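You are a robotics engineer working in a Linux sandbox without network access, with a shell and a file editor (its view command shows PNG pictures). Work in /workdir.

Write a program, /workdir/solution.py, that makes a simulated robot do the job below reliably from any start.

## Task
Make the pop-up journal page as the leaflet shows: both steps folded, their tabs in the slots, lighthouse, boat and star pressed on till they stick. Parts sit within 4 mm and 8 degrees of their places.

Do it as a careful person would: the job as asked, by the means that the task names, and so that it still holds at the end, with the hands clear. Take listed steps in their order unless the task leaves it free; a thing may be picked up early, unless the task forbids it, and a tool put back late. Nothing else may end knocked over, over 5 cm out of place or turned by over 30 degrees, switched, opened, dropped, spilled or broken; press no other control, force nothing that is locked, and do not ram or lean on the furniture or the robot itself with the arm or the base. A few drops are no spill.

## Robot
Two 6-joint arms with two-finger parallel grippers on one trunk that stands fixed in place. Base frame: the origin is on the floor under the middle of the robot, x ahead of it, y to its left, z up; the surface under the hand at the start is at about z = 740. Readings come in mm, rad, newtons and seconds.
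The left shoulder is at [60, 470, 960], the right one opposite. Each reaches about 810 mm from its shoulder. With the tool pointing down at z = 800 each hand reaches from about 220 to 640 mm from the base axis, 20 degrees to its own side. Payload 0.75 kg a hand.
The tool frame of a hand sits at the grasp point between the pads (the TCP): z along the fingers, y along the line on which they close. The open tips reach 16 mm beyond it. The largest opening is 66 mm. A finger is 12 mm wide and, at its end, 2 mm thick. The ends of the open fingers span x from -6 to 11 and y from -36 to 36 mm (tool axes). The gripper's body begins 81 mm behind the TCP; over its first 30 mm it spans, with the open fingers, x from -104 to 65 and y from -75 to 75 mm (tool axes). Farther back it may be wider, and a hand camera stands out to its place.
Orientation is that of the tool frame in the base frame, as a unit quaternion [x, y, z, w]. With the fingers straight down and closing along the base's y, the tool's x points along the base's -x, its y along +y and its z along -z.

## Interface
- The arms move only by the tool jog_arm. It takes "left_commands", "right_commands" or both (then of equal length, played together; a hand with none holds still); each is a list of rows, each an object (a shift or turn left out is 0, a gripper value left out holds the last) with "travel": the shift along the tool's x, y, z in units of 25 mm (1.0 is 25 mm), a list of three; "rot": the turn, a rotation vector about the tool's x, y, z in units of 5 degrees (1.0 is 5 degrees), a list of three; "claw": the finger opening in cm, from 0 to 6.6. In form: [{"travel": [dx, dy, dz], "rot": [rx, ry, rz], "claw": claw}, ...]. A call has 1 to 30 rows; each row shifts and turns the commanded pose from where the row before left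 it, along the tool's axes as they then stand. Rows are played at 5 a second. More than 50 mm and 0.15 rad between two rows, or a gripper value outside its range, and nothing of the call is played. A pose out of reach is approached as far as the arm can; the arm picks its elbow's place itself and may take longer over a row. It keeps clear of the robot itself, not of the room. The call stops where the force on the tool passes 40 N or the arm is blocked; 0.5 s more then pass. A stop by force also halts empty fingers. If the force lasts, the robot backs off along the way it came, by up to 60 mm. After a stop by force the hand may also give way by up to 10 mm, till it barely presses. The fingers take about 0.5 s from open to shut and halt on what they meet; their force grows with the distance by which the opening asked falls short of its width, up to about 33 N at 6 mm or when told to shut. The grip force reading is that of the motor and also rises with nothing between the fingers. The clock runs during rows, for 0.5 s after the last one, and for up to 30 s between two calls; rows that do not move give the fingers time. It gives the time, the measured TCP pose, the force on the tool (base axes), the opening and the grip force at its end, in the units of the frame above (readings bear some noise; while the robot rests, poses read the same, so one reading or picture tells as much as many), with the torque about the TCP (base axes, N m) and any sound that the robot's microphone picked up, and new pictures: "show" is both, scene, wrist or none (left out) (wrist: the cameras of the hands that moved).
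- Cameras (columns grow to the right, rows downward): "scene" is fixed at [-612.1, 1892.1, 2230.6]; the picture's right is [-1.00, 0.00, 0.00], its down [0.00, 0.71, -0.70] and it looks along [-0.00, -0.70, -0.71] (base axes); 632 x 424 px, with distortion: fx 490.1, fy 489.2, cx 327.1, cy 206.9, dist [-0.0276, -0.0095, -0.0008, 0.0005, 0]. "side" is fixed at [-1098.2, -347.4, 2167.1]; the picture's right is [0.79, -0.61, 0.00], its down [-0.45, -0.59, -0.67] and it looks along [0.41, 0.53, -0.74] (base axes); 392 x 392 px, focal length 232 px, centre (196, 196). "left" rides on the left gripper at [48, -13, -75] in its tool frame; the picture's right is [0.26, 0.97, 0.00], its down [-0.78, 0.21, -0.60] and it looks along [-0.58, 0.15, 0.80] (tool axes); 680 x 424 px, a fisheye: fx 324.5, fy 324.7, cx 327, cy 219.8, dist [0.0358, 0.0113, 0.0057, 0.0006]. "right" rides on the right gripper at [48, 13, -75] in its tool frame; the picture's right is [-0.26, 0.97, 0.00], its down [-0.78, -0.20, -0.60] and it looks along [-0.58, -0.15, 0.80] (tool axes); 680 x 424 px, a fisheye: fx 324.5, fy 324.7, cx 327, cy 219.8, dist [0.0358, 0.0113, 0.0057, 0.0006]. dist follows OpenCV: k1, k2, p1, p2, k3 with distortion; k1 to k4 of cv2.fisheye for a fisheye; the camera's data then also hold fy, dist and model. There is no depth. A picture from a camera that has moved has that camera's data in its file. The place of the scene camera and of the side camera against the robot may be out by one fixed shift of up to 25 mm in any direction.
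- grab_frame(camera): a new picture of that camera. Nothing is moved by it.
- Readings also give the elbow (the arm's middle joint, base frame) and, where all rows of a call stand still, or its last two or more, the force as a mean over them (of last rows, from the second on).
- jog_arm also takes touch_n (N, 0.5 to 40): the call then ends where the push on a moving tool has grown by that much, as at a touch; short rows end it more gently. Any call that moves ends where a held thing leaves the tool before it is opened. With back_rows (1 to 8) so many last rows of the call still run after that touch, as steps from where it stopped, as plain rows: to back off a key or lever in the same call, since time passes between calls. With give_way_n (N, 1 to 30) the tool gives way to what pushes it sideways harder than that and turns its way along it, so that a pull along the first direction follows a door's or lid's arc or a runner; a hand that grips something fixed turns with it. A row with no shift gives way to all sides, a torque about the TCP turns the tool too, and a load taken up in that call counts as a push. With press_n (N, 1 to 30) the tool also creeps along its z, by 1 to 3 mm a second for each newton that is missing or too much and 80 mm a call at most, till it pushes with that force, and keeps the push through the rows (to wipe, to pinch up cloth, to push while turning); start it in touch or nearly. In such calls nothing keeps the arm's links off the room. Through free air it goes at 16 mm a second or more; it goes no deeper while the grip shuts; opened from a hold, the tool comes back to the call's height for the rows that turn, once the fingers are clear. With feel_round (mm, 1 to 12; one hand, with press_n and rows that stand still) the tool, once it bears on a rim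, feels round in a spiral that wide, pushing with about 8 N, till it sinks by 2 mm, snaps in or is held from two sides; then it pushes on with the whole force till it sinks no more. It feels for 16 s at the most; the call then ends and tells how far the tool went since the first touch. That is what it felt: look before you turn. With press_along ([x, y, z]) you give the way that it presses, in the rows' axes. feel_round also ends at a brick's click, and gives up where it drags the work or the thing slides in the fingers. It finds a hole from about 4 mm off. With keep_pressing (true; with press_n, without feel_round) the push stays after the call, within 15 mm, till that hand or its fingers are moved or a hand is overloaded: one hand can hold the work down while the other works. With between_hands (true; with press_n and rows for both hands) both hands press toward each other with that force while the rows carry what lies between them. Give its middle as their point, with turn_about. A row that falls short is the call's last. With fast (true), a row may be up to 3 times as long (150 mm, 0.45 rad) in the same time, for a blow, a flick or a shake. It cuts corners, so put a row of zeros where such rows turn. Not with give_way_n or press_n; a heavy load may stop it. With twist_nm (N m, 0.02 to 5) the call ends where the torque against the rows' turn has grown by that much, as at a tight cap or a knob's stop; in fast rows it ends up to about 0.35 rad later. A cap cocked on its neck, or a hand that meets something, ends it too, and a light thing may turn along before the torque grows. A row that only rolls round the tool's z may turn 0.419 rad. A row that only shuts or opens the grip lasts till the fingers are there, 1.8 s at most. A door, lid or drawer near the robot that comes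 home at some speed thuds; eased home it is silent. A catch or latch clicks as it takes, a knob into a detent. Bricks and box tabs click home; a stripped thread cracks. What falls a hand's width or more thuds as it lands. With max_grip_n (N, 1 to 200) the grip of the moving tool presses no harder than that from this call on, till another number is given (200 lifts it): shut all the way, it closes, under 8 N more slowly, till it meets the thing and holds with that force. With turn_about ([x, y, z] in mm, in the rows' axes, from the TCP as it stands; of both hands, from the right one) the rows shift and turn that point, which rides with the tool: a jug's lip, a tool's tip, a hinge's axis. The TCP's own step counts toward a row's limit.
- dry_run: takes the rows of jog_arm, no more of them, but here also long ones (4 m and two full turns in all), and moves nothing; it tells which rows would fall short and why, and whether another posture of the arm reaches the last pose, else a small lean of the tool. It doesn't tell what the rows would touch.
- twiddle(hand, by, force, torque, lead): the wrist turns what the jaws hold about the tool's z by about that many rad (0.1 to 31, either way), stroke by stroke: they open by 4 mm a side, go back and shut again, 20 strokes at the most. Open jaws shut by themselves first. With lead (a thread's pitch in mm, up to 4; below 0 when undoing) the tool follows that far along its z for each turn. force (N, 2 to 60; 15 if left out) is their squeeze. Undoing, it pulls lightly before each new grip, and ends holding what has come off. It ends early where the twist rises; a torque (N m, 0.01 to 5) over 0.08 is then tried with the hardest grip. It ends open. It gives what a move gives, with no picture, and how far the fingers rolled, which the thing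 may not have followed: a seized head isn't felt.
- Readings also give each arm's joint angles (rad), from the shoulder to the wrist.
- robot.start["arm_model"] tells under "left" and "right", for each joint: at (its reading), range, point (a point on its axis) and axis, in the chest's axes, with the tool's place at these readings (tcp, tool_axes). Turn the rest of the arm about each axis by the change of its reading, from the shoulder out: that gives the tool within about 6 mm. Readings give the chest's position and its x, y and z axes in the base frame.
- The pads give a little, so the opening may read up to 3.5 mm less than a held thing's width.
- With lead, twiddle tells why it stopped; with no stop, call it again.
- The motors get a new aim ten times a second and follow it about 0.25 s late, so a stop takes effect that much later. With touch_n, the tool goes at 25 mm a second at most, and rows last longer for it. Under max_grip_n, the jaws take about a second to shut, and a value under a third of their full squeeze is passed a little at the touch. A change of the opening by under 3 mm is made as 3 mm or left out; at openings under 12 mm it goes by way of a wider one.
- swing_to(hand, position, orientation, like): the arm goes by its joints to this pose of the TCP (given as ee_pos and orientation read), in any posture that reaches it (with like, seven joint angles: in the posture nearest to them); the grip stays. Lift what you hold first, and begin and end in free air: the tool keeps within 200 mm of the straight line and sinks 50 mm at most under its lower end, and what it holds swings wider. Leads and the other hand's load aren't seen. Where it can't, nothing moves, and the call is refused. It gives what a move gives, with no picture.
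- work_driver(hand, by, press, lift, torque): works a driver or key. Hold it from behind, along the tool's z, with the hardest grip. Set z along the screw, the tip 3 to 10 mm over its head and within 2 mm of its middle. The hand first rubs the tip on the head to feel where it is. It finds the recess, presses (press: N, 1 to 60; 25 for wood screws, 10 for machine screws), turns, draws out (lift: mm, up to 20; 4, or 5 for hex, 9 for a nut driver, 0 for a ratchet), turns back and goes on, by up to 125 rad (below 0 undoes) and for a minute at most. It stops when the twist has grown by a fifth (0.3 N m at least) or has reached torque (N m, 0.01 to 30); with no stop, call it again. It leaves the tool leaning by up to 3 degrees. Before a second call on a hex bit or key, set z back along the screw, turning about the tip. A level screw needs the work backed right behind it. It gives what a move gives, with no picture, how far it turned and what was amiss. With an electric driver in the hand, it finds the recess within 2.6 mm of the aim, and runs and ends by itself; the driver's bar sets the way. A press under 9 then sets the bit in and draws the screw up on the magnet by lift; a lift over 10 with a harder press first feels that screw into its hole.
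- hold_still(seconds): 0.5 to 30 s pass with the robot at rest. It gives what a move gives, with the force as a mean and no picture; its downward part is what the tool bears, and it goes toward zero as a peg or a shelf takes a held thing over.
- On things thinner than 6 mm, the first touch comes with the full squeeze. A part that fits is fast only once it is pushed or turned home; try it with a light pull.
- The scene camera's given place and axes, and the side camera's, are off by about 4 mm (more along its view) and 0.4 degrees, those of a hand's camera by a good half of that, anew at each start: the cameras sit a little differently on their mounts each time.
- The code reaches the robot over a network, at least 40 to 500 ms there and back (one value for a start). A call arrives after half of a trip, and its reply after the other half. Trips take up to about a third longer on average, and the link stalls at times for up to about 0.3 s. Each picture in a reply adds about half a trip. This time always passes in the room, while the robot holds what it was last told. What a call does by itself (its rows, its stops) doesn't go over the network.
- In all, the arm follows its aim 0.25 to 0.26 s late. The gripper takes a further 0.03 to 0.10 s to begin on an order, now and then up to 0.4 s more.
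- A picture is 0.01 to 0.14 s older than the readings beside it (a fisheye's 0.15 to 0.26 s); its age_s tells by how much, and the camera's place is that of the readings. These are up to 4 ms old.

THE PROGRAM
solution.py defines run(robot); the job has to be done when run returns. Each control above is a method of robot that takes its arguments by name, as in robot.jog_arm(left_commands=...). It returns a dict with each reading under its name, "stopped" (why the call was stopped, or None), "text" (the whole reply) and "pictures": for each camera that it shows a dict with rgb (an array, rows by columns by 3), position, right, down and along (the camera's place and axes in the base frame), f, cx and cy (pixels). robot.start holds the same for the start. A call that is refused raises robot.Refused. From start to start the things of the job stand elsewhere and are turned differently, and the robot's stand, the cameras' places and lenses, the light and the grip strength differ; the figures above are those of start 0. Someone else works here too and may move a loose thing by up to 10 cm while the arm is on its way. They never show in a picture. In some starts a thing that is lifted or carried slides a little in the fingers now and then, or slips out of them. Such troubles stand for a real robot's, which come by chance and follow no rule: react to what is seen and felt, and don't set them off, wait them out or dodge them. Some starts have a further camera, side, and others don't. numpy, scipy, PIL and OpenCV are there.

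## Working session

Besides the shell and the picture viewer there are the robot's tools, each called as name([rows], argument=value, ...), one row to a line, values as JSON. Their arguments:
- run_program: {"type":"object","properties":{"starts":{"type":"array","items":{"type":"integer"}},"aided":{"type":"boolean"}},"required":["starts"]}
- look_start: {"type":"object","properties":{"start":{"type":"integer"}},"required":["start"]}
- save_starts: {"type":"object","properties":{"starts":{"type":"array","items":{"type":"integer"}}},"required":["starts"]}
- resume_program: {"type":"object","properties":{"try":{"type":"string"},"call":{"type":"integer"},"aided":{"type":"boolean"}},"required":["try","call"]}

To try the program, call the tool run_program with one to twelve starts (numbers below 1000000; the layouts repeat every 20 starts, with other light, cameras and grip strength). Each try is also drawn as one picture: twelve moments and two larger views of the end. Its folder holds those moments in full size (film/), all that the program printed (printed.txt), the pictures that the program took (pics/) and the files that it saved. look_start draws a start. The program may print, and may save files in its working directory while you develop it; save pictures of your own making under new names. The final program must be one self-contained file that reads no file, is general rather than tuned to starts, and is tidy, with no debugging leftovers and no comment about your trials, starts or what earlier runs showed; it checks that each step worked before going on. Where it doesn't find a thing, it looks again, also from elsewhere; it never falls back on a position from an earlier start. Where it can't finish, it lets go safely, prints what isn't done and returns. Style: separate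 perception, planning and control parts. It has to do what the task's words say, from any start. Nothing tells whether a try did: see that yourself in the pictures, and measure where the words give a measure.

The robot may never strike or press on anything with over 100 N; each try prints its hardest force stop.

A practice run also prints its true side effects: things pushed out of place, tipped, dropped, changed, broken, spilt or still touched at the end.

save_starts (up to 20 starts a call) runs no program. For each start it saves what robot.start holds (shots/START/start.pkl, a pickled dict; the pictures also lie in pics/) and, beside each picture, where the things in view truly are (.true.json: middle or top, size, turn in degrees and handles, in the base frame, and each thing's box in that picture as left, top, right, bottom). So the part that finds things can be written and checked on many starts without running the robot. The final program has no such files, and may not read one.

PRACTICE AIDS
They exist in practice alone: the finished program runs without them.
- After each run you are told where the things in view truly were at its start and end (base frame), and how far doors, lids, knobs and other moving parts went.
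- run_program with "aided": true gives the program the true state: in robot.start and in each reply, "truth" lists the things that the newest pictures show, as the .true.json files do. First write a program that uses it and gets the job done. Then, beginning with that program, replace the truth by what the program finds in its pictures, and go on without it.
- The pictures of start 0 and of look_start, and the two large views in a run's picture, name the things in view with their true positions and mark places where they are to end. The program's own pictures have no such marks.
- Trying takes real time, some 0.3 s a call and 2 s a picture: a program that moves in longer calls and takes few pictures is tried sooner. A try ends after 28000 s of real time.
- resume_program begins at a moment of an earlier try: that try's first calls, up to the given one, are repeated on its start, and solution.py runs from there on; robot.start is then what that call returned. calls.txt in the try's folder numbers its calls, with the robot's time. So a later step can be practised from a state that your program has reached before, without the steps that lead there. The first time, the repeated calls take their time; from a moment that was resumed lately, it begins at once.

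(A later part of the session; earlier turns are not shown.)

```bash
cd /workdir; ls; wc -l src/* dev/*.py; cat src/f_job.py
```

```text
__pycache__
dev
old
pics
runs
shots
solution.py
src
start0
   213 src/a_base.py
   233 src/b_vision.py
   156 src/b_vision2.py
   168 src/c_model.py
   218 src/d_plan.py
   246 src/e_control.py
   484 src/f_job.py
    20 src/g_run.py
    16 dev/a1.py
    14 dev/a2.py
    16 dev/a3.py
    28 dev/a4.py
    29 dev/a5.py
    18 dev/c1.py
     2 dev/c2.py
    28 dev/coll.py
    82 dev/dbg.py
    18 dev/e1.py
    15 dev/e10.py
    19 dev/e11.py
    24 dev/e12.py
    22 dev/e13.py
    16 dev/e14.py
    17 dev/e15.py
    16 dev/e16.py
    19 dev/e17.py
    14 dev/e18.py
    14 dev/e19.py
    21 dev/e2.py
    18 dev/e20.py
    22 dev/e21.py
    23 dev/e22.py
    25 dev/e3.py
    26 dev/e4.py
    23 dev/e5.py
    16 dev/e6.py
    14 dev/e7.py
    16 dev/e8.py
    21 dev/e9.py
     4 dev/ed.py
     9 dev/f1.py
    54 dev/f2.py
    48 dev/f3.py
    53 dev/fit0.py
     1 dev/g1.py
    34 dev/g2.py
    29 dev/g3.py
     3 dev/g4.py
     3 dev/g5.py
    17 dev/g6.py
    29 dev/geo.py
    26 dev/kin.py
    15 dev/kin0.py
     5 dev/lg.py
    31 dev/lib.py
    54 dev/lib0.py
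     6 dev/m1.py
    29 dev/m2.py
    16 dev/mont.py
    18 dev/plot.py
    26 dev/stub.py
    10 dev/t1.py
    19 dev/t10.py
    13 dev/t11.py
    16 dev/t12.py
    14 dev/t13.py
     7 dev/t14.py
    12 dev/t15.py
    13 dev/t16.py
    13 dev/t17.py
     5 dev/t18.py
    12 dev/t2.py
    19 dev/t3.py
    13 dev/t4.py
    12 dev/t5.py
    12 dev/t6.py
     7 dev/t7.py
    14 dev/t8.py
    13 dev/t9.py
    16 dev/views.py
  3140 total


# ======================================================================================
# The job
# ======================================================================================

FULL_GRIP = 200.0               # the limit that lifts the limit on the grip
LEAST_ROOM = 6.0                # between a hand and the robot's body
SEEN = 0.6                      # share of an outline that must lie on edges for the thing to count as seen
ASKEW_OPENING = 8.5             # the most that a card lying askew between the fingers keeps them apart
MOST_MISS, MOST_TURN = 4.0, 8.0     # mm and degrees that a part may sit off its place


class Job:
    def __init__(self, robot):
        self.robot = robot
        self.flat = list(STEPS)         # the steps whose strips still lie flat
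        self.leans = {}                 # by how much each folded step's face leans back
        self.taken = {}                 # for an arm that carries a part, the pose at which it took it
        kit = self.first_glance()
        self.arms = {side: Arm(robot, hand, kit) for side, hand in ((1, "left"), (-1, "right"))}
        for side, arm in self.arms.items():
            arm.partner = self.arms[-side]

    def first_glance(self):
        """Roughly where the page lies in the base frame, or else the middle of the hands' reach."""
        support, kit = 100, Pose((330, 0, TABLE_Z))
        for hand in ("left", "right"):
            picture = Picture(self.robot.start["pictures"][hand])
            picture.pose = picture.read_pose.shifted((0, 0, -TABLE_Z))
            fit = locate(picture, self.flat)
            if fit.support > support:
                support, kit = fit.support, flattened(picture.read_pose @ fit.pose.inverse()).shifted(TABLE_Z * Z)
        return kit

    # ---- getting about

    def rise(self, arm, z=TRAVEL_Z):
        here = arm.aim
        if here.p[2] < z - 1:
            arm.move(here.shifted((0, 0, z - here.p[2])), free=True)

    def travel(self, arm, pose, z=TRAVEL_Z, **options):
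        """Up, across at height z and straight down to a pose."""
        self.rise(arm, z)
        arm.swing(pose.shifted((0, 0, max(0.0, z - pose.p[2]))), **options)
        if pose.p[2] < z:
            arm.move(pose, free=True)

    def park(self, arm):
        self.travel(arm, arm.page.inverse() @ park_pose(arm.side), opening=FULL_OPENING)

    def survey(self, arm):
        """Looks for the page from above, from one place after another."""
        for pose in survey_poses(arm.side):
            if arm.posture(pose) is not None:
                self.travel(arm, pose)
                picture = arm.look(self.flat, least_support=80)
                if picture.shows_page:
                    return picture
        raise Trouble("the page is not to be seen")

    def view(self, arm, pose, z=TRAVEL_Z, **options):
        """A picture from a pose by the page.  If the page has been moved, the hand finds it and follows it."""
        self.travel(arm, pose, z, **options)
        picture = arm.look(self.flat)
        if not picture.shows_page:
            self.survey(arm)
        if np.linalg.norm(arm.aim.p - pose.p) > 10:
            arm.partner.expect_page(arm.calibration.kit())
            self.travel(arm, pose, z)
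            picture = arm.look(self.flat)
        return picture

    def calibrate(self):
        """Each arm learns from pictures of the page and of its fingers where its fingertips truly are."""
        for arm in self.arms.values():
            arm.restart()
        self.park(self.arms[1])
        for arm in (self.arms[-1], self.arms[1]):
            arm.find_fingers(self.survey(arm))
            for pose in calibration_poses(arm.side):
                if arm.posture(pose) is not None:
                    arm.swing(pose)
                    arm.find_fingers(arm.look(self.flat, slid=0.0))
            arm.home = arm.calibration.kit()
            arm.partner.expect_page(arm.home)
            self.park(arm)

    # ---- the page

    def press_down(self, arm, pose, force):
        arm.move(pose.shifted((0, 0, 8)), speed=60, free=True)
        arm.settle(2.0, tries=3)
        arm.move(pose, speed=15)
        arm.follow([arm.goal] * 3, push=-force * Z)

    def let_up(self, arm):
        arm.follow([arm.goal] * 3)
        arm.move(arm.aim.shifted(15 * Z), speed=20)

    def hold(self, arm, pose):
        """Holds the page down with the shut fingertips, at a pose or as near to it as the robot's body allows."""
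        self.view(arm, pose.shifted((0, 25 * arm.side, 70)), opening=FULL_OPENING)
        arm.grip(0, FULL_GRIP)
        self.press_down(arm, pose.shifted(max(0.0, LEAST_ROOM - arm.room(pose, HOLD_FORCE)) * X), HOLD_FORCE)

    def unhold(self, arm):
        self.let_up(arm)
        self.park(arm)

    def draw_page(self, step, distance):
        """Takes the page by a folded step and slides it away from the robot's body."""
        arm, grip = self.arms[step.side], step_grip(step)
        self.travel(arm, grip.shifted((0.6 * step.height + 8) * Z), z=100, opening=step.clear_opening)
        arm.settle(1.5)
        arm.move(grip, speed=30)
        arm.grip(0, 12)
        arm.wait(5)
        start = arm.tip.p
        arm.move(grip.shifted(distance * X), speed=15, push=0.7 * X)
        arm.follow([arm.goal])
        arm.grip(step.clear_opening)
        slid = flattened(Pose(arm.tip.p - start))
        arm.move(arm.aim.shifted(70 * Z), speed=30)
        for each in self.arms.values():
            each.calibration.move_kit(slid)
        self.view(arm, step_view(step), z=85, opening=FULL_OPENING)

    def make_room(self, step, uses):
        """Draws the page by a step till the hands have room for these uses: (side, pose, downward force)."""
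        for _ in range(2):
            room = min(self.arms[side].room(pose, force) for side, pose, force in uses)
            if room < LEAST_ROOM - 2:
                self.draw_page(step, LEAST_ROOM - room)

    # ---- folding

    def feel_for_end(self, step):
        """Slides the far finger along the mat against the strip's end and tells where it comes to rest."""
        arm, end = self.arms[step.side], step.flat_end
        arm.move(flick_pose(step, end + 6, MAT_Z), speed=10, push=(0, 0, -3))
        arm.move(flick_pose(step, end - 2, MAT_Z), speed=10, push=(-1.6, 0, -2))
        return arm.tip.apply((TIP_HALF, step.side * FULL_OPENING / 2, 0))

    def bend_up(self, step):
        """Drags the strip's end up by friction, first a little for a better hold, then till it stays bent."""
        arm, end = self.arms[step.side], step.flat_end
        arm.move(flick_pose(step, end + 7, 40), flick_pose(step, end + 7, 4), free=True)
        poses = lifting_poses(step, self.feel_for_end(step), [(0, 0, 0), (1.5, 1.5, 1)])
        arm.move(poses[0], push=(-1.7, 0, -1))
        arm.move(poses[1], speed=10, push=(-1.7, 0, 0))
        arm.move(poses[1].shifted((7, 0, -2)), speed=10)
        poses = lifting_poses(step, self.feel_for_end(step), [(0, 0, 0), (2, 4, 4), (3, 10, 7), (6, 21, 11), (9, 33, 14)])
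        arm.move(poses[0], push=(-1.7, 0, -1))
        arm.move(*poses[1:3], speed=20, push=(-1.7, 0, 0))
        arm.move(*poses[3:], speed=40, push=(-1.2, 0, 0))
        arm.move(flick_pose(step, end + 7, 55), speed=30)

    def raise_strip(self, step):
        """Gets a finger under the strip, raises it and pinches its face panel."""
        arm, end = self.arms[step.side], step.flat_end
        self.view(arm, flick_pose(step, end - 30, 70, 20), opening=FULL_OPENING, max_grip_n=FULL_GRIP)
        self.flat.remove(step)
        for _ in range(7):
            self.bend_up(step)
            arm.move(flick_pose(step, end + 7, 1.5, 20), free=True)
            arm.move(*raising_poses(step), speed=30)
            arm.move(pinch_pose(step, step.raised), speed=20, spin=15, opening=16, evenly=True)
            arm.grip(0)
            arm.wait(2)
            if arm.holds_card:
                return
            arm.move(flick_pose(step, end - 65, 135, 20), flick_pose(step, end - 10, 95, 20), opening=FULL_OPENING)
            arm.look(self.flat)
        raise Trouble("the strip keeps slipping away")

    def crease(self, step):
        """Leads the pinched face panel round so that each of the three creases is bent in turn."""
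        arm, folds = self.arms[step.side], step.raised
        for target in CREASING:
            arm.move(*creasing_poses(step, folds, target), speed=60, spin=40)
            folds = target
        arm.grip(50)
        arm.move(pinch_pose(step, folds, 40), speed=40)

    def view_step(self, step):
        return self.view(self.arms[step.side], step_view(step), z=130, opening=FULL_OPENING)

    def push_over(self, step):
        """Pushes the back panel upright, and on beyond that while it springs back.  Tells the angle that it keeps."""
        arm = self.arms[step.side]
        for angle in (88, 132, 140):
            poses = push_over_poses(step, angle)
            clear = poses[2].shifted(30 * X)
            arm.move(poses[0].shifted(110 * Z), opening=0, free=True)
            arm.move(poses[0], free=True)
            arm.move(*poses[1:], speed=30)
            arm.move(*poses[-2:1:-1], clear, speed=40)
            arm.move(clear.shifted((10, 0, 100)), opening=FULL_OPENING, free=True)
            (back, _, _), _ = see_step(self.view_step(step), step, *CREASED)
            if back > LEAST_BACK:
                return back
        raise Trouble("the strip's back panel keeps springing back")

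    def tuck_in(self, step, back):
        """Comes down astride the strip, shuts it into a box and pushes its tab down into the slot."""
        arm, shut = self.arms[step.side], step.depth + 3.5
        above, *way = tucking_poses(step, back)
        self.travel(arm, above, z=130)
        arm.move(*way, speed=20)
        arm.clicks = 0
        arm.move(astride(step, HINGE_X + 0.5, step.tuck_z[2], shut), speed=15, opening=shut, evenly=True)
        for k in range(10):
            if arm.clicks or arm.opening > shut + 2.5:
                break
            arm.move(astride(step, HINGE_X + 0.5 + 0.8 * k, max(5.0, step.tuck_z[3] - k), shut), speed=10)
        arm.grip(FULL_OPENING)
        arm.move(arm.aim.shifted(90 * Z), speed=40)

    def latch(self, step, back):
        """Tucks the tab in till the step is seen to stand by itself."""
        for _ in range(6):
            self.tuck_in(step, back)
            picture = self.view_step(step)
            (back, _, _), share = see_step(picture, step, *LATCHED)
            if share > SEEN:
                self.leans[step] = 90 - back
                return
            (back, _, _), _ = see_step(picture, step, *SPRUNG)
            if back < LEAST_BACK:
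                back = self.push_over(step)
        raise Trouble("the tab does not stay in its slot")

    def fold(self, step):
        holder = self.arms[-step.side]
        self.hold(holder, folding_hold(step))
        self.raise_strip(step)
        self.crease(step)
        self.latch(step, self.push_over(step))
        self.unhold(holder)
        self.make_room(step, uses_after(step))
        self.park(self.arms[step.side])

    # ---- the parts

    def find(self, arm, part):
        """Where a part waits.  If it isn't where the board keeps it, it is looked for from further off."""
        home = guess = arm.page.inverse() @ Pose(part.home)
        for lookout in [None] + lookouts(home):
            if lookout is not None:
                if arm.posture(lookout) is None:
                    continue
                self.travel(arm, lookout)
                guess, share = see_waiting(arm.snap(), part, home, 50)
                if share < SEEN or arm.posture(part_view(guess)) is None:
                    continue
            self.travel(arm, part_view(guess), opening=FULL_OPENING)
            pose, share = see_waiting(arm.snap(), part, guess, 6)
            if share > SEEN:
                return pose
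        raise Trouble(f"the {part.name} is not to be seen")

    def take_cutout(self, part, cutout):
        """Pinches a cutout near its top and lifts it.  Tells the fingertips' pose in its frame, if it came along."""
        arm, grip = self.arms[part.step.side], cutout_grip(part)
        self.travel(arm, cutout @ grip.shifted(35 * Z), z=125, opening=30)
        arm.settle(2.0, tries=3)
        arm.move(cutout @ grip, speed=40, free=True)
        arm.settle()
        sideways = (cutout.inverse() @ arm.tip).p[1]
        arm.grip(0, 20)
        arm.wait(5)
        self.taken[arm], height = arm.aim, (cutout.inverse() @ arm.tip).p[2]
        arm.move(arm.aim.shifted(25 * Z), speed=25)
        return Pose((0, sideways, height), grip.R) if arm.holds_card else None

    def aim_cutout(self, part, grip):
        """Brings a held cutout in front of its place and tells how it truly sits in the fingers."""
        arm, lean = self.arms[part.step.side], self.leans[part.step]
        self.view(arm, cutout_landing(part, lean, 10, 55).shifted(45 * arm.side * Y) @ grip, z=part.grip_z + 55)
        arm.move(cutout_landing(part, lean, 10, 30) @ grip, free=True)
        hover = cutout_landing(part, lean, 2, 7)
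        for _ in range(3):
            arm.move(hover @ grip, speed=30, free=True)
            arm.settle(1.5)
            cutout, share = see_held_cutout(arm.snap(), part, arm.tip @ grip.inverse())
            if not arm.holds_card:
                raise Trouble(f"the {part.name} has slipped out of the fingers")
            if share > 0.5:
                grip = cutout.inverse() @ arm.tip
                if np.abs(cutout.p - hover.p).max() < 2.5:
                    break
        return grip

    def stand_cutout(self, part, grip):
        """Stands a held cutout in front of its step, shifts it sideways into line and lets it lean on the step."""
        arm, lean = self.arms[part.step.side], self.leans[part.step]
        arm.move(cutout_landing(part, lean, 0, 3.5) @ grip, speed=15, free=True)
        arm.settle(1.2, (0.7, 0.7, 0.5), tries=4)
        landed = cutout_landing(part, lean, 0, -0.5) @ grip
        arm.move(landed, speed=10)
        for _ in range(4):
            arm.wait(2)
            miss = (arm.tip.p - landed.p) * (0.5, 0.8, 0)
            if np.linalg.norm(miss) < 0.8:
                break
            arm.move(arm.aim.shifted(-miss), speed=5)
        self.shear_off(arm)

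    def shear_off(self, arm):
        """Slides the opened fingers down a standing part, which frees them from its gum, and lifts them wide of it."""
        stand = arm.aim
        del self.taken[arm]
        arm.grip(RELEASE_OPENING)
        arm.move(stand.shifted((0.5, 0, -8)), speed=10)
        arm.move(stand.shifted((1, 0, -12)), speed=5, opening=24, evenly=True)
        arm.move(stand.shifted((3, 0, -6)), speed=8, opening=54, evenly=True)
        arm.move(stand.shifted((3, 0, 40)), speed=30)

    def view_cutout(self, part, guess):
        """Where a cutout stands on the page."""
        arm = self.arms[part.step.side]
        for shift in (0, 25):
            picture = self.view(arm, part_view(Pose(part.place)).shifted(shift * Y), z=115, opening=FULL_OPENING)
            cutout, share = see_cutout(picture, part, guess, (3, 4, 0.4, 1, 4, 3))
            if share > SEEN and np.linalg.norm(cutout.p - guess.p) < 15:
                return cutout
        raise Trouble(f"the {part.name} does not stand at its step")

    def place_cutout(self, part):
        """Leans a cutout on its step, anew if it has come to stand too far aside, and tells where it stands."""
        arm, cutout = self.arms[part.step.side], None
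        for _ in range(4):
            grip = self.take_cutout(part, cutout or upright(part, self.find(arm, part)))
            if grip is None:
                del self.taken[arm]
                cutout = cutout and self.view_cutout(part, cutout)
                continue
            self.stand_cutout(part, self.aim_cutout(part, grip))
            cutout = self.view_cutout(part, cutout_leaning(part, self.leans[part.step]))
            if abs(cutout.apply(part.middle)[1] - part.place[1]) < 2.5:
                break
        if cutout is None:
            raise Trouble(f"the fingers don't get hold of the {part.name}")
        return cutout

    def press_cutout(self, part, cutout):
        """Squeezes a cutout and its step between the fingers, which also sets the step square."""
        arm, step = self.arms[part.step.side], part.step
        self.travel(arm, round_cutout(part, cutout, part.grip_z + 35), z=115, opening=step.clear_opening)
        self.hold(arm.partner, pressing_hold(step))
        arm.move(round_cutout(part, cutout, step.height + 8), speed=40, free=True)
        arm.settle(1.2, (1, 0.4, 0.3), tries=6)
        arm.move(round_cutout(part, cutout, step.height), round_cutout(part, cutout, step.height / 2), speed=15)
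        arm.grip(0, SQUEEZE)
        arm.wait(6)
        arm.move(round_cutout(part, Pose(part.place), step.height / 2), speed=10)
        arm.wait(18)
        arm.grip(step.clear_opening)
        arm.move(arm.aim.shifted(90 * Z), speed=30)
        self.unhold(arm.partner)

    def mount_cutout(self, part):
        cutout = self.place_cutout(part)
        for _ in range(3):
            self.press_cutout(part, cutout)
            cutout = self.view_cutout(part, Pose(part.place))
            if part.sits(cutout, 0.7 * MOST_MISS, 0.5 * MOST_TURN):
                break
        self.confirm(part, cutout)
        self.park(self.arms[part.step.side])

    def confirm(self, part, pose):
        miss, angle = part.errors(pose)
        print(f"The {part.name} sits {miss:.1f} mm and {angle:.1f} degrees off its place.")
        if not part.sits(pose, MOST_MISS, MOST_TURN):
            raise Trouble(f"the {part.name} is too far off its place")

    def take_star(self):
        """Pinches the point that juts out over the star's block and peels the star up off the block."""
        arm = self.arms[1]
        for _ in range(3):
            star = self.find(arm, STAR)
            self.travel(arm, star @ star_grip(25), z=130, opening=14)
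            arm.settle()
            arm.move(star @ star_grip(), speed=20, free=True)
            arm.settle()
            arm.grip(0, 4)
            arm.wait(6)
            if 0.15 < arm.opening < ASKEW_OPENING:
                arm.move(*[star @ star_tipped(degrees) for degrees in (10, 20, 32)], speed=15)
                arm.grip(0, 15)
                arm.wait(3)
            if arm.holds_card:
                self.taken[arm] = arm.aim
                arm.move(arm.aim.shifted(30 * Z), speed=30)
                return
            arm.move(star @ star_grip(25), speed=20, opening=14)
        raise Trouble("the fingers don't get hold of the star")

    def aim_star(self, grip, offset):
        """Brings the held star just over its place, as the other hand's camera sees it, and tells its grip."""
        arm, other = self.arms[1], self.arms[-1]
        hover = star_hover(5).shifted(offset)
        other.move(star_view(), opening=FULL_OPENING, free=True)
        for _ in range(4):
            star, share = see_star(other.look(self.flat), arm.tip @ grip.inverse(), (4, 4, 3, 4, 2, 4), (0, 4), 22)
            if share < 0.45 or not arm.holds_card:
                raise Trouble("the star is not in the fingers")
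            grip = star.inverse() @ arm.tip
            miss, yaw = hover.apply(-STAR_POINT * Y) - star.apply(-STAR_POINT * Y), yaw_of(star)
            if np.linalg.norm(miss) < 3 and abs(yaw) < 2.5:
                break
            arm.move(placed(about(Z, -yaw) @ star.R, -STAR_POINT * Y, hover.apply(-STAR_POINT * Y)) @ grip,
                     speed=20, free=True)
            arm.settle(1.5, tries=3)
        return grip, arm.tip.shifted(miss - 5 * Z)

    def lay_star(self):
        """Lays the star down from its far point on.  The other hand pins it while the fingers are drawn off its gum."""
        arm, other = self.arms[1], self.arms[-1]
        grip, offset = STAR_HANGS, vec(1, -1.5, 0)
        hover = star_hover(14) @ grip
        arm.move(hover.shifted((20, 145, 55)), hover.shifted(25 * Z), hover, free=True)
        self.view(other, star_view(), opening=FULL_OPENING)
        for tries_left in range(4, -1, -1):
            grip, touch = self.aim_star(grip, offset)
            poses = star_landing(touch)
            arm.move(*poses, speed=15)
            star, share = see_star(other.look(self.flat), Pose(STAR.place), (4, 4, 0.3, 5, 2, 4), (20, 6), 11)
            miss = (star.p + Y - STAR.place) * (1, 1, 0)
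            other.grip(0, FULL_GRIP)
            if np.linalg.norm(miss) < 2.2 and abs(yaw_of(star)) < 4 or not tries_left:
                break
            offset -= 0.5 * miss
            self.press_down(other, star_pin().shifted((0, -35, -1)), 10)
            arm.move(*poses[::-1], poses[0].shifted((0, -15, 25)), speed=20)
            self.let_up(other)
            arm.move(poses[0].shifted(14 * Z), speed=20, free=True)
        other.move(star_pin().shifted(30 * Z))
        self.press_down(other, star_pin(), PIN_FORCE)
        other.wait(10)
        del self.taken[arm]
        arm.grip(10)
        arm.move(arm.aim.shifted(20 * Y), speed=15)
        arm.move(arm.aim.shifted((0, 20, 30)), speed=30)
        self.let_up(other)
        other.move(star_view())
        self.park(other)

    def view_star(self):
        """Where the star lies on the page."""
        for shift in (0, 25):
            picture = self.view(self.arms[1], star_press(Pose(STAR.place)).shifted((0, shift, 60)), z=120, opening=FULL_OPENING)
            star, share = see_star(picture, Pose(STAR.place), (4, 4, 0.3, 0.5, 0.5, 5))
            if share > SEEN:
                return star
        raise Trouble("the star does not lie on its place")

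    def press_star(self):
        arm, star = self.arms[1], self.view_star()
        arm.grip(0, FULL_GRIP)
        for y in (0, 15, -15):
            self.press_down(arm, star_press(star, y), STAR_FORCE)
            arm.wait(10)
            self.let_up(arm)
        self.confirm(STAR, self.view_star())

    def mount_star(self):
        self.take_star()
        self.lay_star()
        self.press_star()

    # ---- the end

    def let_go(self, arm):
        """Ends any push, brings a carried part back to where it was taken, and moves the hand clear."""
        arm.follow([arm.goal] * 3)
        if arm in self.taken and arm.holds_card:
            self.travel(arm, self.taken[arm], z=130)
            self.shear_off(arm)
        arm.grip(min(FULL_OPENING, arm.opening + 20), FULL_GRIP)
        self.park(arm)
```

```bash
cd /workdir; cat src/a_base.py src/d_plan.py
```

```text
"""Makes the pop-up journal page: folds both steps, then sticks on lighthouse, boat and star.

Lengths are in mm.  Work is planned in the kit frame: its origin is the middle of the page's
top face, x runs from the page toward the flat strips, y to the left and z up.
"""
import math
import re
from dataclasses import dataclass
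from itertools import zip_longest

import cv2
import numpy as np
from scipy.ndimage import gaussian_filter1d, map_coordinates
from scipy.spatial.transform import Rotation

# ======================================================================================
# Geometry
# ======================================================================================

X, Y, Z = np.eye(3)


class Trouble(Exception):
    """A step did not work out."""


def vec(*values):
    return np.array(values, float)


def unit(v):
    return v / np.linalg.norm(v, axis=-1, keepdims=True)


def turn(rotvec):
    """Rotation matrix of a rotation vector (rad)."""
    angle = math.sqrt(rotvec[0] ** 2 + rotvec[1] ** 2 + rotvec[2] ** 2)
    if angle < 1e-12:
        return np.eye(3)
    x, y, z = rotvec / angle
    k = np.array([[0, -z, y], [z, 0, -x], [-y, x, 0]])
    return np.eye(3) + math.sin(angle) * k + (1 - math.cos(angle)) * k @ k


def about(axis, degrees):
    return turn(axis * math.radians(degrees))


def rotvec_of(matrix):
    return Rotation.from_matrix(matrix).as_rotvec()


def squared_up(matrix):
    u, _, vt = np.linalg.svd(matrix)
    return u @ vt


class Pose:
    """A rigid placement: origin p and axes R."""

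    def __init__(self, p=(0, 0, 0), R=np.eye(3)):
        self.p, self.R = np.array(p, float), R

    def __matmul__(self, other):
        return Pose(self.p + self.R @ other.p, self.R @ other.R)

    def inverse(self):
        return Pose(-self.R.T @ self.p, self.R.T)

    def apply(self, points):
        return np.asarray(points, float) @ self.R.T + self.p

    def shifted(self, shift):
        return Pose(self.p + shift, self.R)

    def nudged(self, change):
        """Shifted by change[:3] and turned about its own origin by change[3:]."""
        return Pose(self.p + change[:3], turn(change[3:6]) @ self.R)

    def minus(self, other):
        """The nudge that takes other to this pose."""
        return np.concatenate([self.p - other.p, rotvec_of(self.R @ other.R.T)])


def yaw_of(pose):
    return math.degrees(math.atan2(pose.R[1, 0], pose.R[0, 0]))


def flattened(pose):
    """The part of a pose that lies in the plane z = 0."""
    return Pose(pose.p * (1, 1, 0), about(Z, yaw_of(pose)))


def solve(residuals, x, steps, rounds=5):
    """Gauss-Newton with numeric slopes.  Returns the solution and its information matrix."""
    x = np.array(x, float)
    for _ in range(rounds):
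        r = residuals(x)
        slopes = np.array([(residuals(x + s * e) - r) / s for s, e in zip(steps, np.eye(len(x)))]).T
        information = slopes.T @ slopes
        change = np.linalg.solve(information, slopes.T @ r)
        x -= change
        if change @ information @ change < 1e-2:
            break
    return x, information


def softened(r, scale):
    """Residuals whose squares grow only slowly beyond scale, so that strays count little."""
    return np.sign(r) * scale * np.sqrt(np.log1p((r / scale) ** 2))


# ======================================================================================
# The kit and the hand
# ======================================================================================

CARD = 1.6                      # thickness of the strips
MAT_Z = -2.5
HINGE_X, HINGE_Z = 70.0, -0.9   # the crease between the page and a strip
PAGE_HALF = (70.0, 115.0)
SLOT_HALF = (1.85, 14.0)
TAB_HALF, TAB_LENGTH, SHOULDER_GAP = 12.5, 3.0, 2.0


@dataclass(frozen=True)
class Step:
    name: str
    y: float
    half_width: float
    height: float
    depth: float
    hold: tuple                 # x, y and lean of the hand that holds the page while this step is folded
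    raised: tuple               # angles of the back, top and face creases as the strip is pinched
    pinch: float                # how far from its crease the face panel is pinched
    landing: float              # ... and where a finger comes down on it to tuck it in
    tuck_z: tuple               # height of the fingertips as they bend the face down, begin and end shutting, sink the tab

    @property
    def side(self):
        """Sign of y at the strip's outer edge; the hand of that side folds it."""
        return 1 if self.y > 0 else -1

    @property
    def slot_x(self):
        return HINGE_X - self.depth

    @property
    def face_length(self):
        return self.height - SHOULDER_GAP

    @property
    def flat_end(self):
        return HINGE_X + self.height + self.depth + self.face_length

    @property
    def clear_opening(self):
        """An opening at which the fingers pass down round the folded step."""
        return min(FULL_OPENING, self.depth + 22)

    def corners(self, folds):
        """The three creases and the free end on the strip's middle line, for these angles of the creases."""
        headings = np.radians(np.cumsum(folds, axis=-1))
        panels = vec(self.height, self.depth, self.face_length)[:, None] * np.stack(
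            [np.cos(headings), 0 * headings, np.sin(headings)], axis=-1)
        return vec(HINGE_X, self.y, HINGE_Z) + np.insert(np.cumsum(panels, axis=-2), 0, 0, axis=-2)


TALL = Step("tall step", y=58.0, half_width=34.0, height=52.0, depth=38.0, hold=(6.0, -60.0, 40.0),
            raised=(13, 81, 7), pinch=23.0, landing=34.0, tuck_z=(18.0, 18.0, 30.0, 19.0))
LOW = Step("low step", y=-52.0, half_width=36.0, height=38.0, depth=52.0, hold=(-5.0, 85.0, 34.0),
           raised=(5, 88, 6), pinch=17.0, landing=29.0, tuck_z=(15.5, 18.0, 20.0, 11.0))
STEPS = (TALL, LOW)


@dataclass(frozen=True)
class Part:
    """A gummed part.  A cutout's origin is the middle of its foot, the star's is its centre."""
    name: str
    home: tuple                 # where it waits on the board
    place: tuple                # where it belongs on the page
    step: Step = None
    profile: tuple = ()         # y and z of a cutout's corners on one side, from its foot up
    coloured_foot: tuple = ()   # ... and those of the lower corner of its coloured part
    grip_z: float = 0.0         # how high above its foot a cutout is taken

    @property
    def middle(self):
        return self.profile[-1][1] / 2 * Z if self.profile else np.zeros(3)

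    def errors(self, pose):
        """By how many mm and degrees the part is off its place at this pose."""
        return (np.linalg.norm(pose.apply(self.middle) - self.middle - self.place),
                math.degrees(np.linalg.norm(rotvec_of(pose.R))))

    def sits(self, pose, most_miss, most_turn):
        miss, angle = self.errors(pose)
        return miss < most_miss and angle < most_turn


LIGHTHOUSE = Part("lighthouse", (50.0, 220.0, -2.0), (TALL.slot_x - CARD, TALL.y, 0.0), TALL,
                  ((21, 0), (21, 76), (0, 94)), (11, 7), 72.0)
BOAT = Part("boat", (48.0, -220.0, -2.0), (LOW.slot_x - CARD, LOW.y, 0.0), LOW,
            ((16.7, 0), (34, 17.3), (34, 50.7), (16.7, 68)), (16.7, 0), 57.0)
STAR = Part("star", (148.0, 220.0, 28.3), (-30.0, 62.0, 0.6))
STAR_POINT = 29.0               # from the star's centre to its points
STAR_BENDS = 10.0               # ... and to the two lines along x at which it bends

TIP = Pose((3.7, 0.0, 15.4))    # middle of the shut fingertips, in the tool frame
TIP_HALF = 4.9
FULL_OPENING = 66.0
HAND_CORNERS = np.array([(x, y * sign, -z) for x, y, zs in ((-42, 75, (92, 120)), (25, 75, (92, 120)), (61, 25, (85, 110)),
                                                            (-115, 27, (110, 160))) for z in zs for sign in (1, -1)])
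BODY_FRONT = ((843, 868, 903, 1050), (178, 164, 155, 120))      # heights in the base frame, and the x of the body's front there


# ======================================================================================
# Planning: poses of the fingertips in the kit frame
# ======================================================================================

CREASING = ((13, 108, 8), (10, 32, 102), (72, 34, 24), (36, 52, 42))     # angles of the creases that a strip is led through
LEAST_BACK = 62.0               # from this angle of the back crease on, the open hand can come down astride the strip
HOLD_FORCE, PIN_FORCE, STAR_FORCE, SQUEEZE = 18.0, 15.0, 20.0, 25.0     # N
RELEASE_OPENING = 8.0
TRAVEL_Z = 165.0                # fingertips above this pass over everything on the board


def hand_axes(azimuth, lean, roll=0.0):
    """Tool axes of a hand whose fingers point down and, by lean, toward the azimuth (degrees)."""
    return about(Z, azimuth) @ about(Y, -lean) @ np.diag([-1.0, 1.0, -1.0]) @ about(Z, roll)


def from_side(side, lean, roll=0.0):
    """Tool axes of a hand that comes in from its own side, its fingers closing along x."""
    return hand_axes(-90 * side, lean, roll * side)


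def placed(axes, feature, point):
    """The pose that puts a feature, given from the fingertips in tool axes, on a point."""
    return Pose(vec(*point) - axes @ vec(*feature), axes)


def in_xz(degrees):
    return vec(math.cos(math.radians(degrees)), 0, math.sin(math.radians(degrees)))


def park_pose(side):
    return Pose((30, 330 * side, 250), hand_axes(0, 0))


def survey_poses(side):
    """Views from which a hand looks for the page."""
    return [Pose((x, y * side, 175), hand_axes(0, 0)) for x, y in ((40, 70), (0, 160), (110, 160), (0, -10), (110, 0), (-70, 70))]


def calibration_poses(side):
    return [Pose((20, 60 * side, 120), hand_axes(0, 0)), Pose((100, 90 * side, 100), from_side(side, 30)),
            Pose((170, 80 * side, 60), from_side(side, 35, -20))]


def hold_pose(step, x, y, lean):
    """The other hand's fingertips on the page while a step is worked on."""
    return placed(hand_axes(106 * step.side, lean), (TIP_HALF, 0, 0), (x, y, 0))


def folding_hold(step):
    return hold_pose(step, *step.hold)


def pressing_hold(step):
    return hold_pose(step, -25, -92 * step.side, 41)


def flick_pose(step, x, z, tilt=8.0):
    """The corner of the open hand's far finger at the strip's end, beside the tab."""
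    return placed(from_side(step.side, 36, -tilt), (TIP_HALF, step.side * FULL_OPENING / 2, 0),
                  (x, step.y + step.side * (step.half_width - 10), z))


def lifting_poses(step, touch, shapes):
    """The far finger, which touches the flat strip's end at this point, drags the end up through these shapes."""
    ends = [touch + step.corners(folds)[3] - step.corners((0, 0, 0))[3] for folds in shapes]
    return [flick_pose(step, x, z, max(8, 0.25 * sum(folds))) for (x, _, z), folds in zip(ends, shapes)]


def raising_poses(step):
    """The far finger, from under the strip's end, stands its top and face panels up."""
    points = [step.corners((0, top, 2))[3] - 18 * in_xz(max(72, top)) for top in (12, 30, 45, 60, 75)]
    return [flick_pose(step, x, z, 20) for x, _, z in points]


def pinch_pose(step, folds, back_off=0.0):
    """The fingertips on the face panel, coming over its free end."""
    heading = sum(folds)
    point = step.corners(folds)[2] + (step.pinch + back_off) * in_xz(heading) + (0, 16 * step.side, 0)
    return Pose(point, about(Y, 90 - heading) @ from_side(step.side, 10))


def creasing_poses(step, start, end):
    start, end = vec(*start), vec(*end)
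    return [pinch_pose(step, start + (end - start) * k / 12) for k in range(1, 13)]


def over_strip(step, x, z):
    return Pose((x, step.y + 10 * step.side, z), from_side(step.side, 20))


def push_over_poses(step, angle):
    """The shut fingers push the back panel over from behind, up to this angle."""
    way = [vec(1.4, 0, 0.48), vec(0.77, 0, 0.48)] + [0.81 * in_xz(a) for a in np.linspace(62, angle, 4)]
    return [over_strip(step, HINGE_X + step.height * x, step.height * z) for x, _, z in way]


def astride(step, far_x, z, opening):
    """The hand astride the step, its far fingertip at far_x."""
    return over_strip(step, far_x - opening / 2, z)


def tucking_poses(step, back):
    """The open hand comes down astride a creased strip: its near finger bends the face down, its far one rights the back."""
    folds, h = (back, 57, 44), step.height
    corners = step.corners(folds)
    x, _, z = corners[2] + step.landing * in_xz(sum(folds))
    clear = corners[1, 0] + 7
    way = [(x + FULL_OPENING, 2.3 * h), (x + FULL_OPENING, z - 4), (clear, h + 6), (clear, h), (clear - 2, 0.8 * h),
           (HINGE_X + 9, 0.65 * h), (HINGE_X + 3, 0.54 * h), (HINGE_X + 1, 0.42 * h), (HINGE_X + 1, step.tuck_z[0]),
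           (HINGE_X + 1, step.tuck_z[1])]
    return [astride(step, x, z, FULL_OPENING) for x, z in way]


def step_view(step):
    return Pose((50, step.y + 75 * step.side, 85), from_side(step.side, 25))


def step_grip(step):
    """The fingertips round a folded step, near the page's middle line."""
    return Pose((step.slot_x + step.depth / 2, step.y - 15 * step.side, 0.4 * step.height), from_side(step.side, 10))


def part_view(at):
    """A view of a part that stands at this pose."""
    return Pose(at.p, flattened(at).R) @ Pose((-65, 0, 105), hand_axes(0, 0))


def lookouts(at):
    """Views of the board all round a part's holder."""
    return [Pose(at.p * (1, 1, 0) + (x, y, 175), hand_axes(0, 0)) for x, y in ((-70, 0), (-70, 70), (-70, -70), (10, 0))]


def upright(part, cutout):
    """A cutout's pose, stood upright about the point at which it is taken."""
    return placed(flattened(cutout).R, part.grip_z * Z, cutout.apply(part.grip_z * Z))


def cutout_grip(part):
    """The fingertips in a cutout's frame."""
    return Pose((0, 0, part.grip_z), from_side(part.step.side, 10))


def cutout_leaning(part, face_lean):
    """A cutout in front of its place, leaning on the top edge of a face that itself leans by so much."""
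    lean = max(8.5, face_lean + 4)
    gap = part.step.height * (math.tan(math.radians(lean)) - math.tan(math.radians(face_lean)))
    return Pose(vec(*part.place) - gap * X, about(Y, lean))


def cutout_landing(part, face_lean, back_off=0.0, z=0.0):
    """A held cutout short of that: the opening finger draws it along by its gum, and must not lever it on the edge."""
    upright = cutout_leaning(part, face_lean) @ Pose(R=turn(-2.2 / part.step.height * Y))
    return upright.shifted((CARD / 2 - RELEASE_OPENING / 2 - back_off, 0, z))


def round_cutout(part, cutout, z):
    """The hand astride a step and the cutout that leans on it, whose nearer side tells where the step's top is."""
    step, half_width = part.step, part.profile[1][0]
    edge = cutout.apply([(0, half_width, step.height), (0, -half_width, step.height)])[:, 0].max()
    shear = max(0.0, edge - part.place[0]) * min(1.0, z / step.height)
    return Pose((part.place[0] + shear + step.depth / 2 + CARD, step.y, z), from_side(step.side, 35))


def star_axes(pitch):
    """Tool axes of a hand that comes from the left, pitched down this far, one finger over the other."""
    return hand_axes(-90, 90 - pitch, -90)


def in_yz(degrees):
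    return vec(0, math.cos(math.radians(degrees)), math.sin(math.radians(degrees)))


def star_grip(back_off=0.0):
    """The fingertips round the star's left point, in its frame."""
    return placed(star_axes(32), (0, 2, -9), (0, STAR_POINT + 0.5 + back_off, 0))


def star_tipped(degrees):
    """The fingertips as they tip the star up over its block's far edge, in its frame at rest."""
    return placed(star_axes(32), (0, 0, -9), (STAR_POINT + 0.5) * Y + 46 * (in_yz(degrees) - Y))


STAR_HANGS = Pose((0, STAR_POINT - 8.6, 0), about(X, -49) @ star_axes(41))      # the fingertips in the carried star's frame


def star_hover(z):
    """The star as it hangs in the fingers, its far point this high over where that belongs."""
    return placed(about(X, 49), -STAR_POINT * Y, vec(*STAR.place) + (0, -STAR_POINT, z))


def star_landing(touch):
    """From where the star's far point touches the page, the fingertips bend the rest down after it."""
    return [touch.shifted(49 * (in_yz(degrees) - in_yz(49))) for degrees in (49, 40, 30, 21, 13)]


def star_view():
    return Pose((-40, 15, 75), hand_axes(82, 20, 85))


def star_pin():
    """The right hand's fingertips on the star's far half."""
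    return Pose(vec(*STAR.place) + (0, -16, 1.6), hand_axes(80, 27, 90))


def star_press(star, y=0.0):
    """The left hand's fingertips on a star that lies at this pose."""
    return Pose((star.p[0], star.p[1] + y, STAR.place[2] + 0.6), hand_axes(0, 0))


def uses_after(step):
    """What the hands do nearest to the robot's body once a step is folded: side, pose and downward force."""
    if step is TALL:
        return [(1, folding_hold(LOW), HOLD_FORCE)]
    return [(-1, pressing_hold(TALL), HOLD_FORCE), (1, pressing_hold(LOW), HOLD_FORCE), (-1, star_pin(), PIN_FORCE),
            (1, star_landing(star_hover(0) @ STAR_HANGS)[-1], 0.0), (1, star_press(Pose(STAR.place)), STAR_FORCE)]
```

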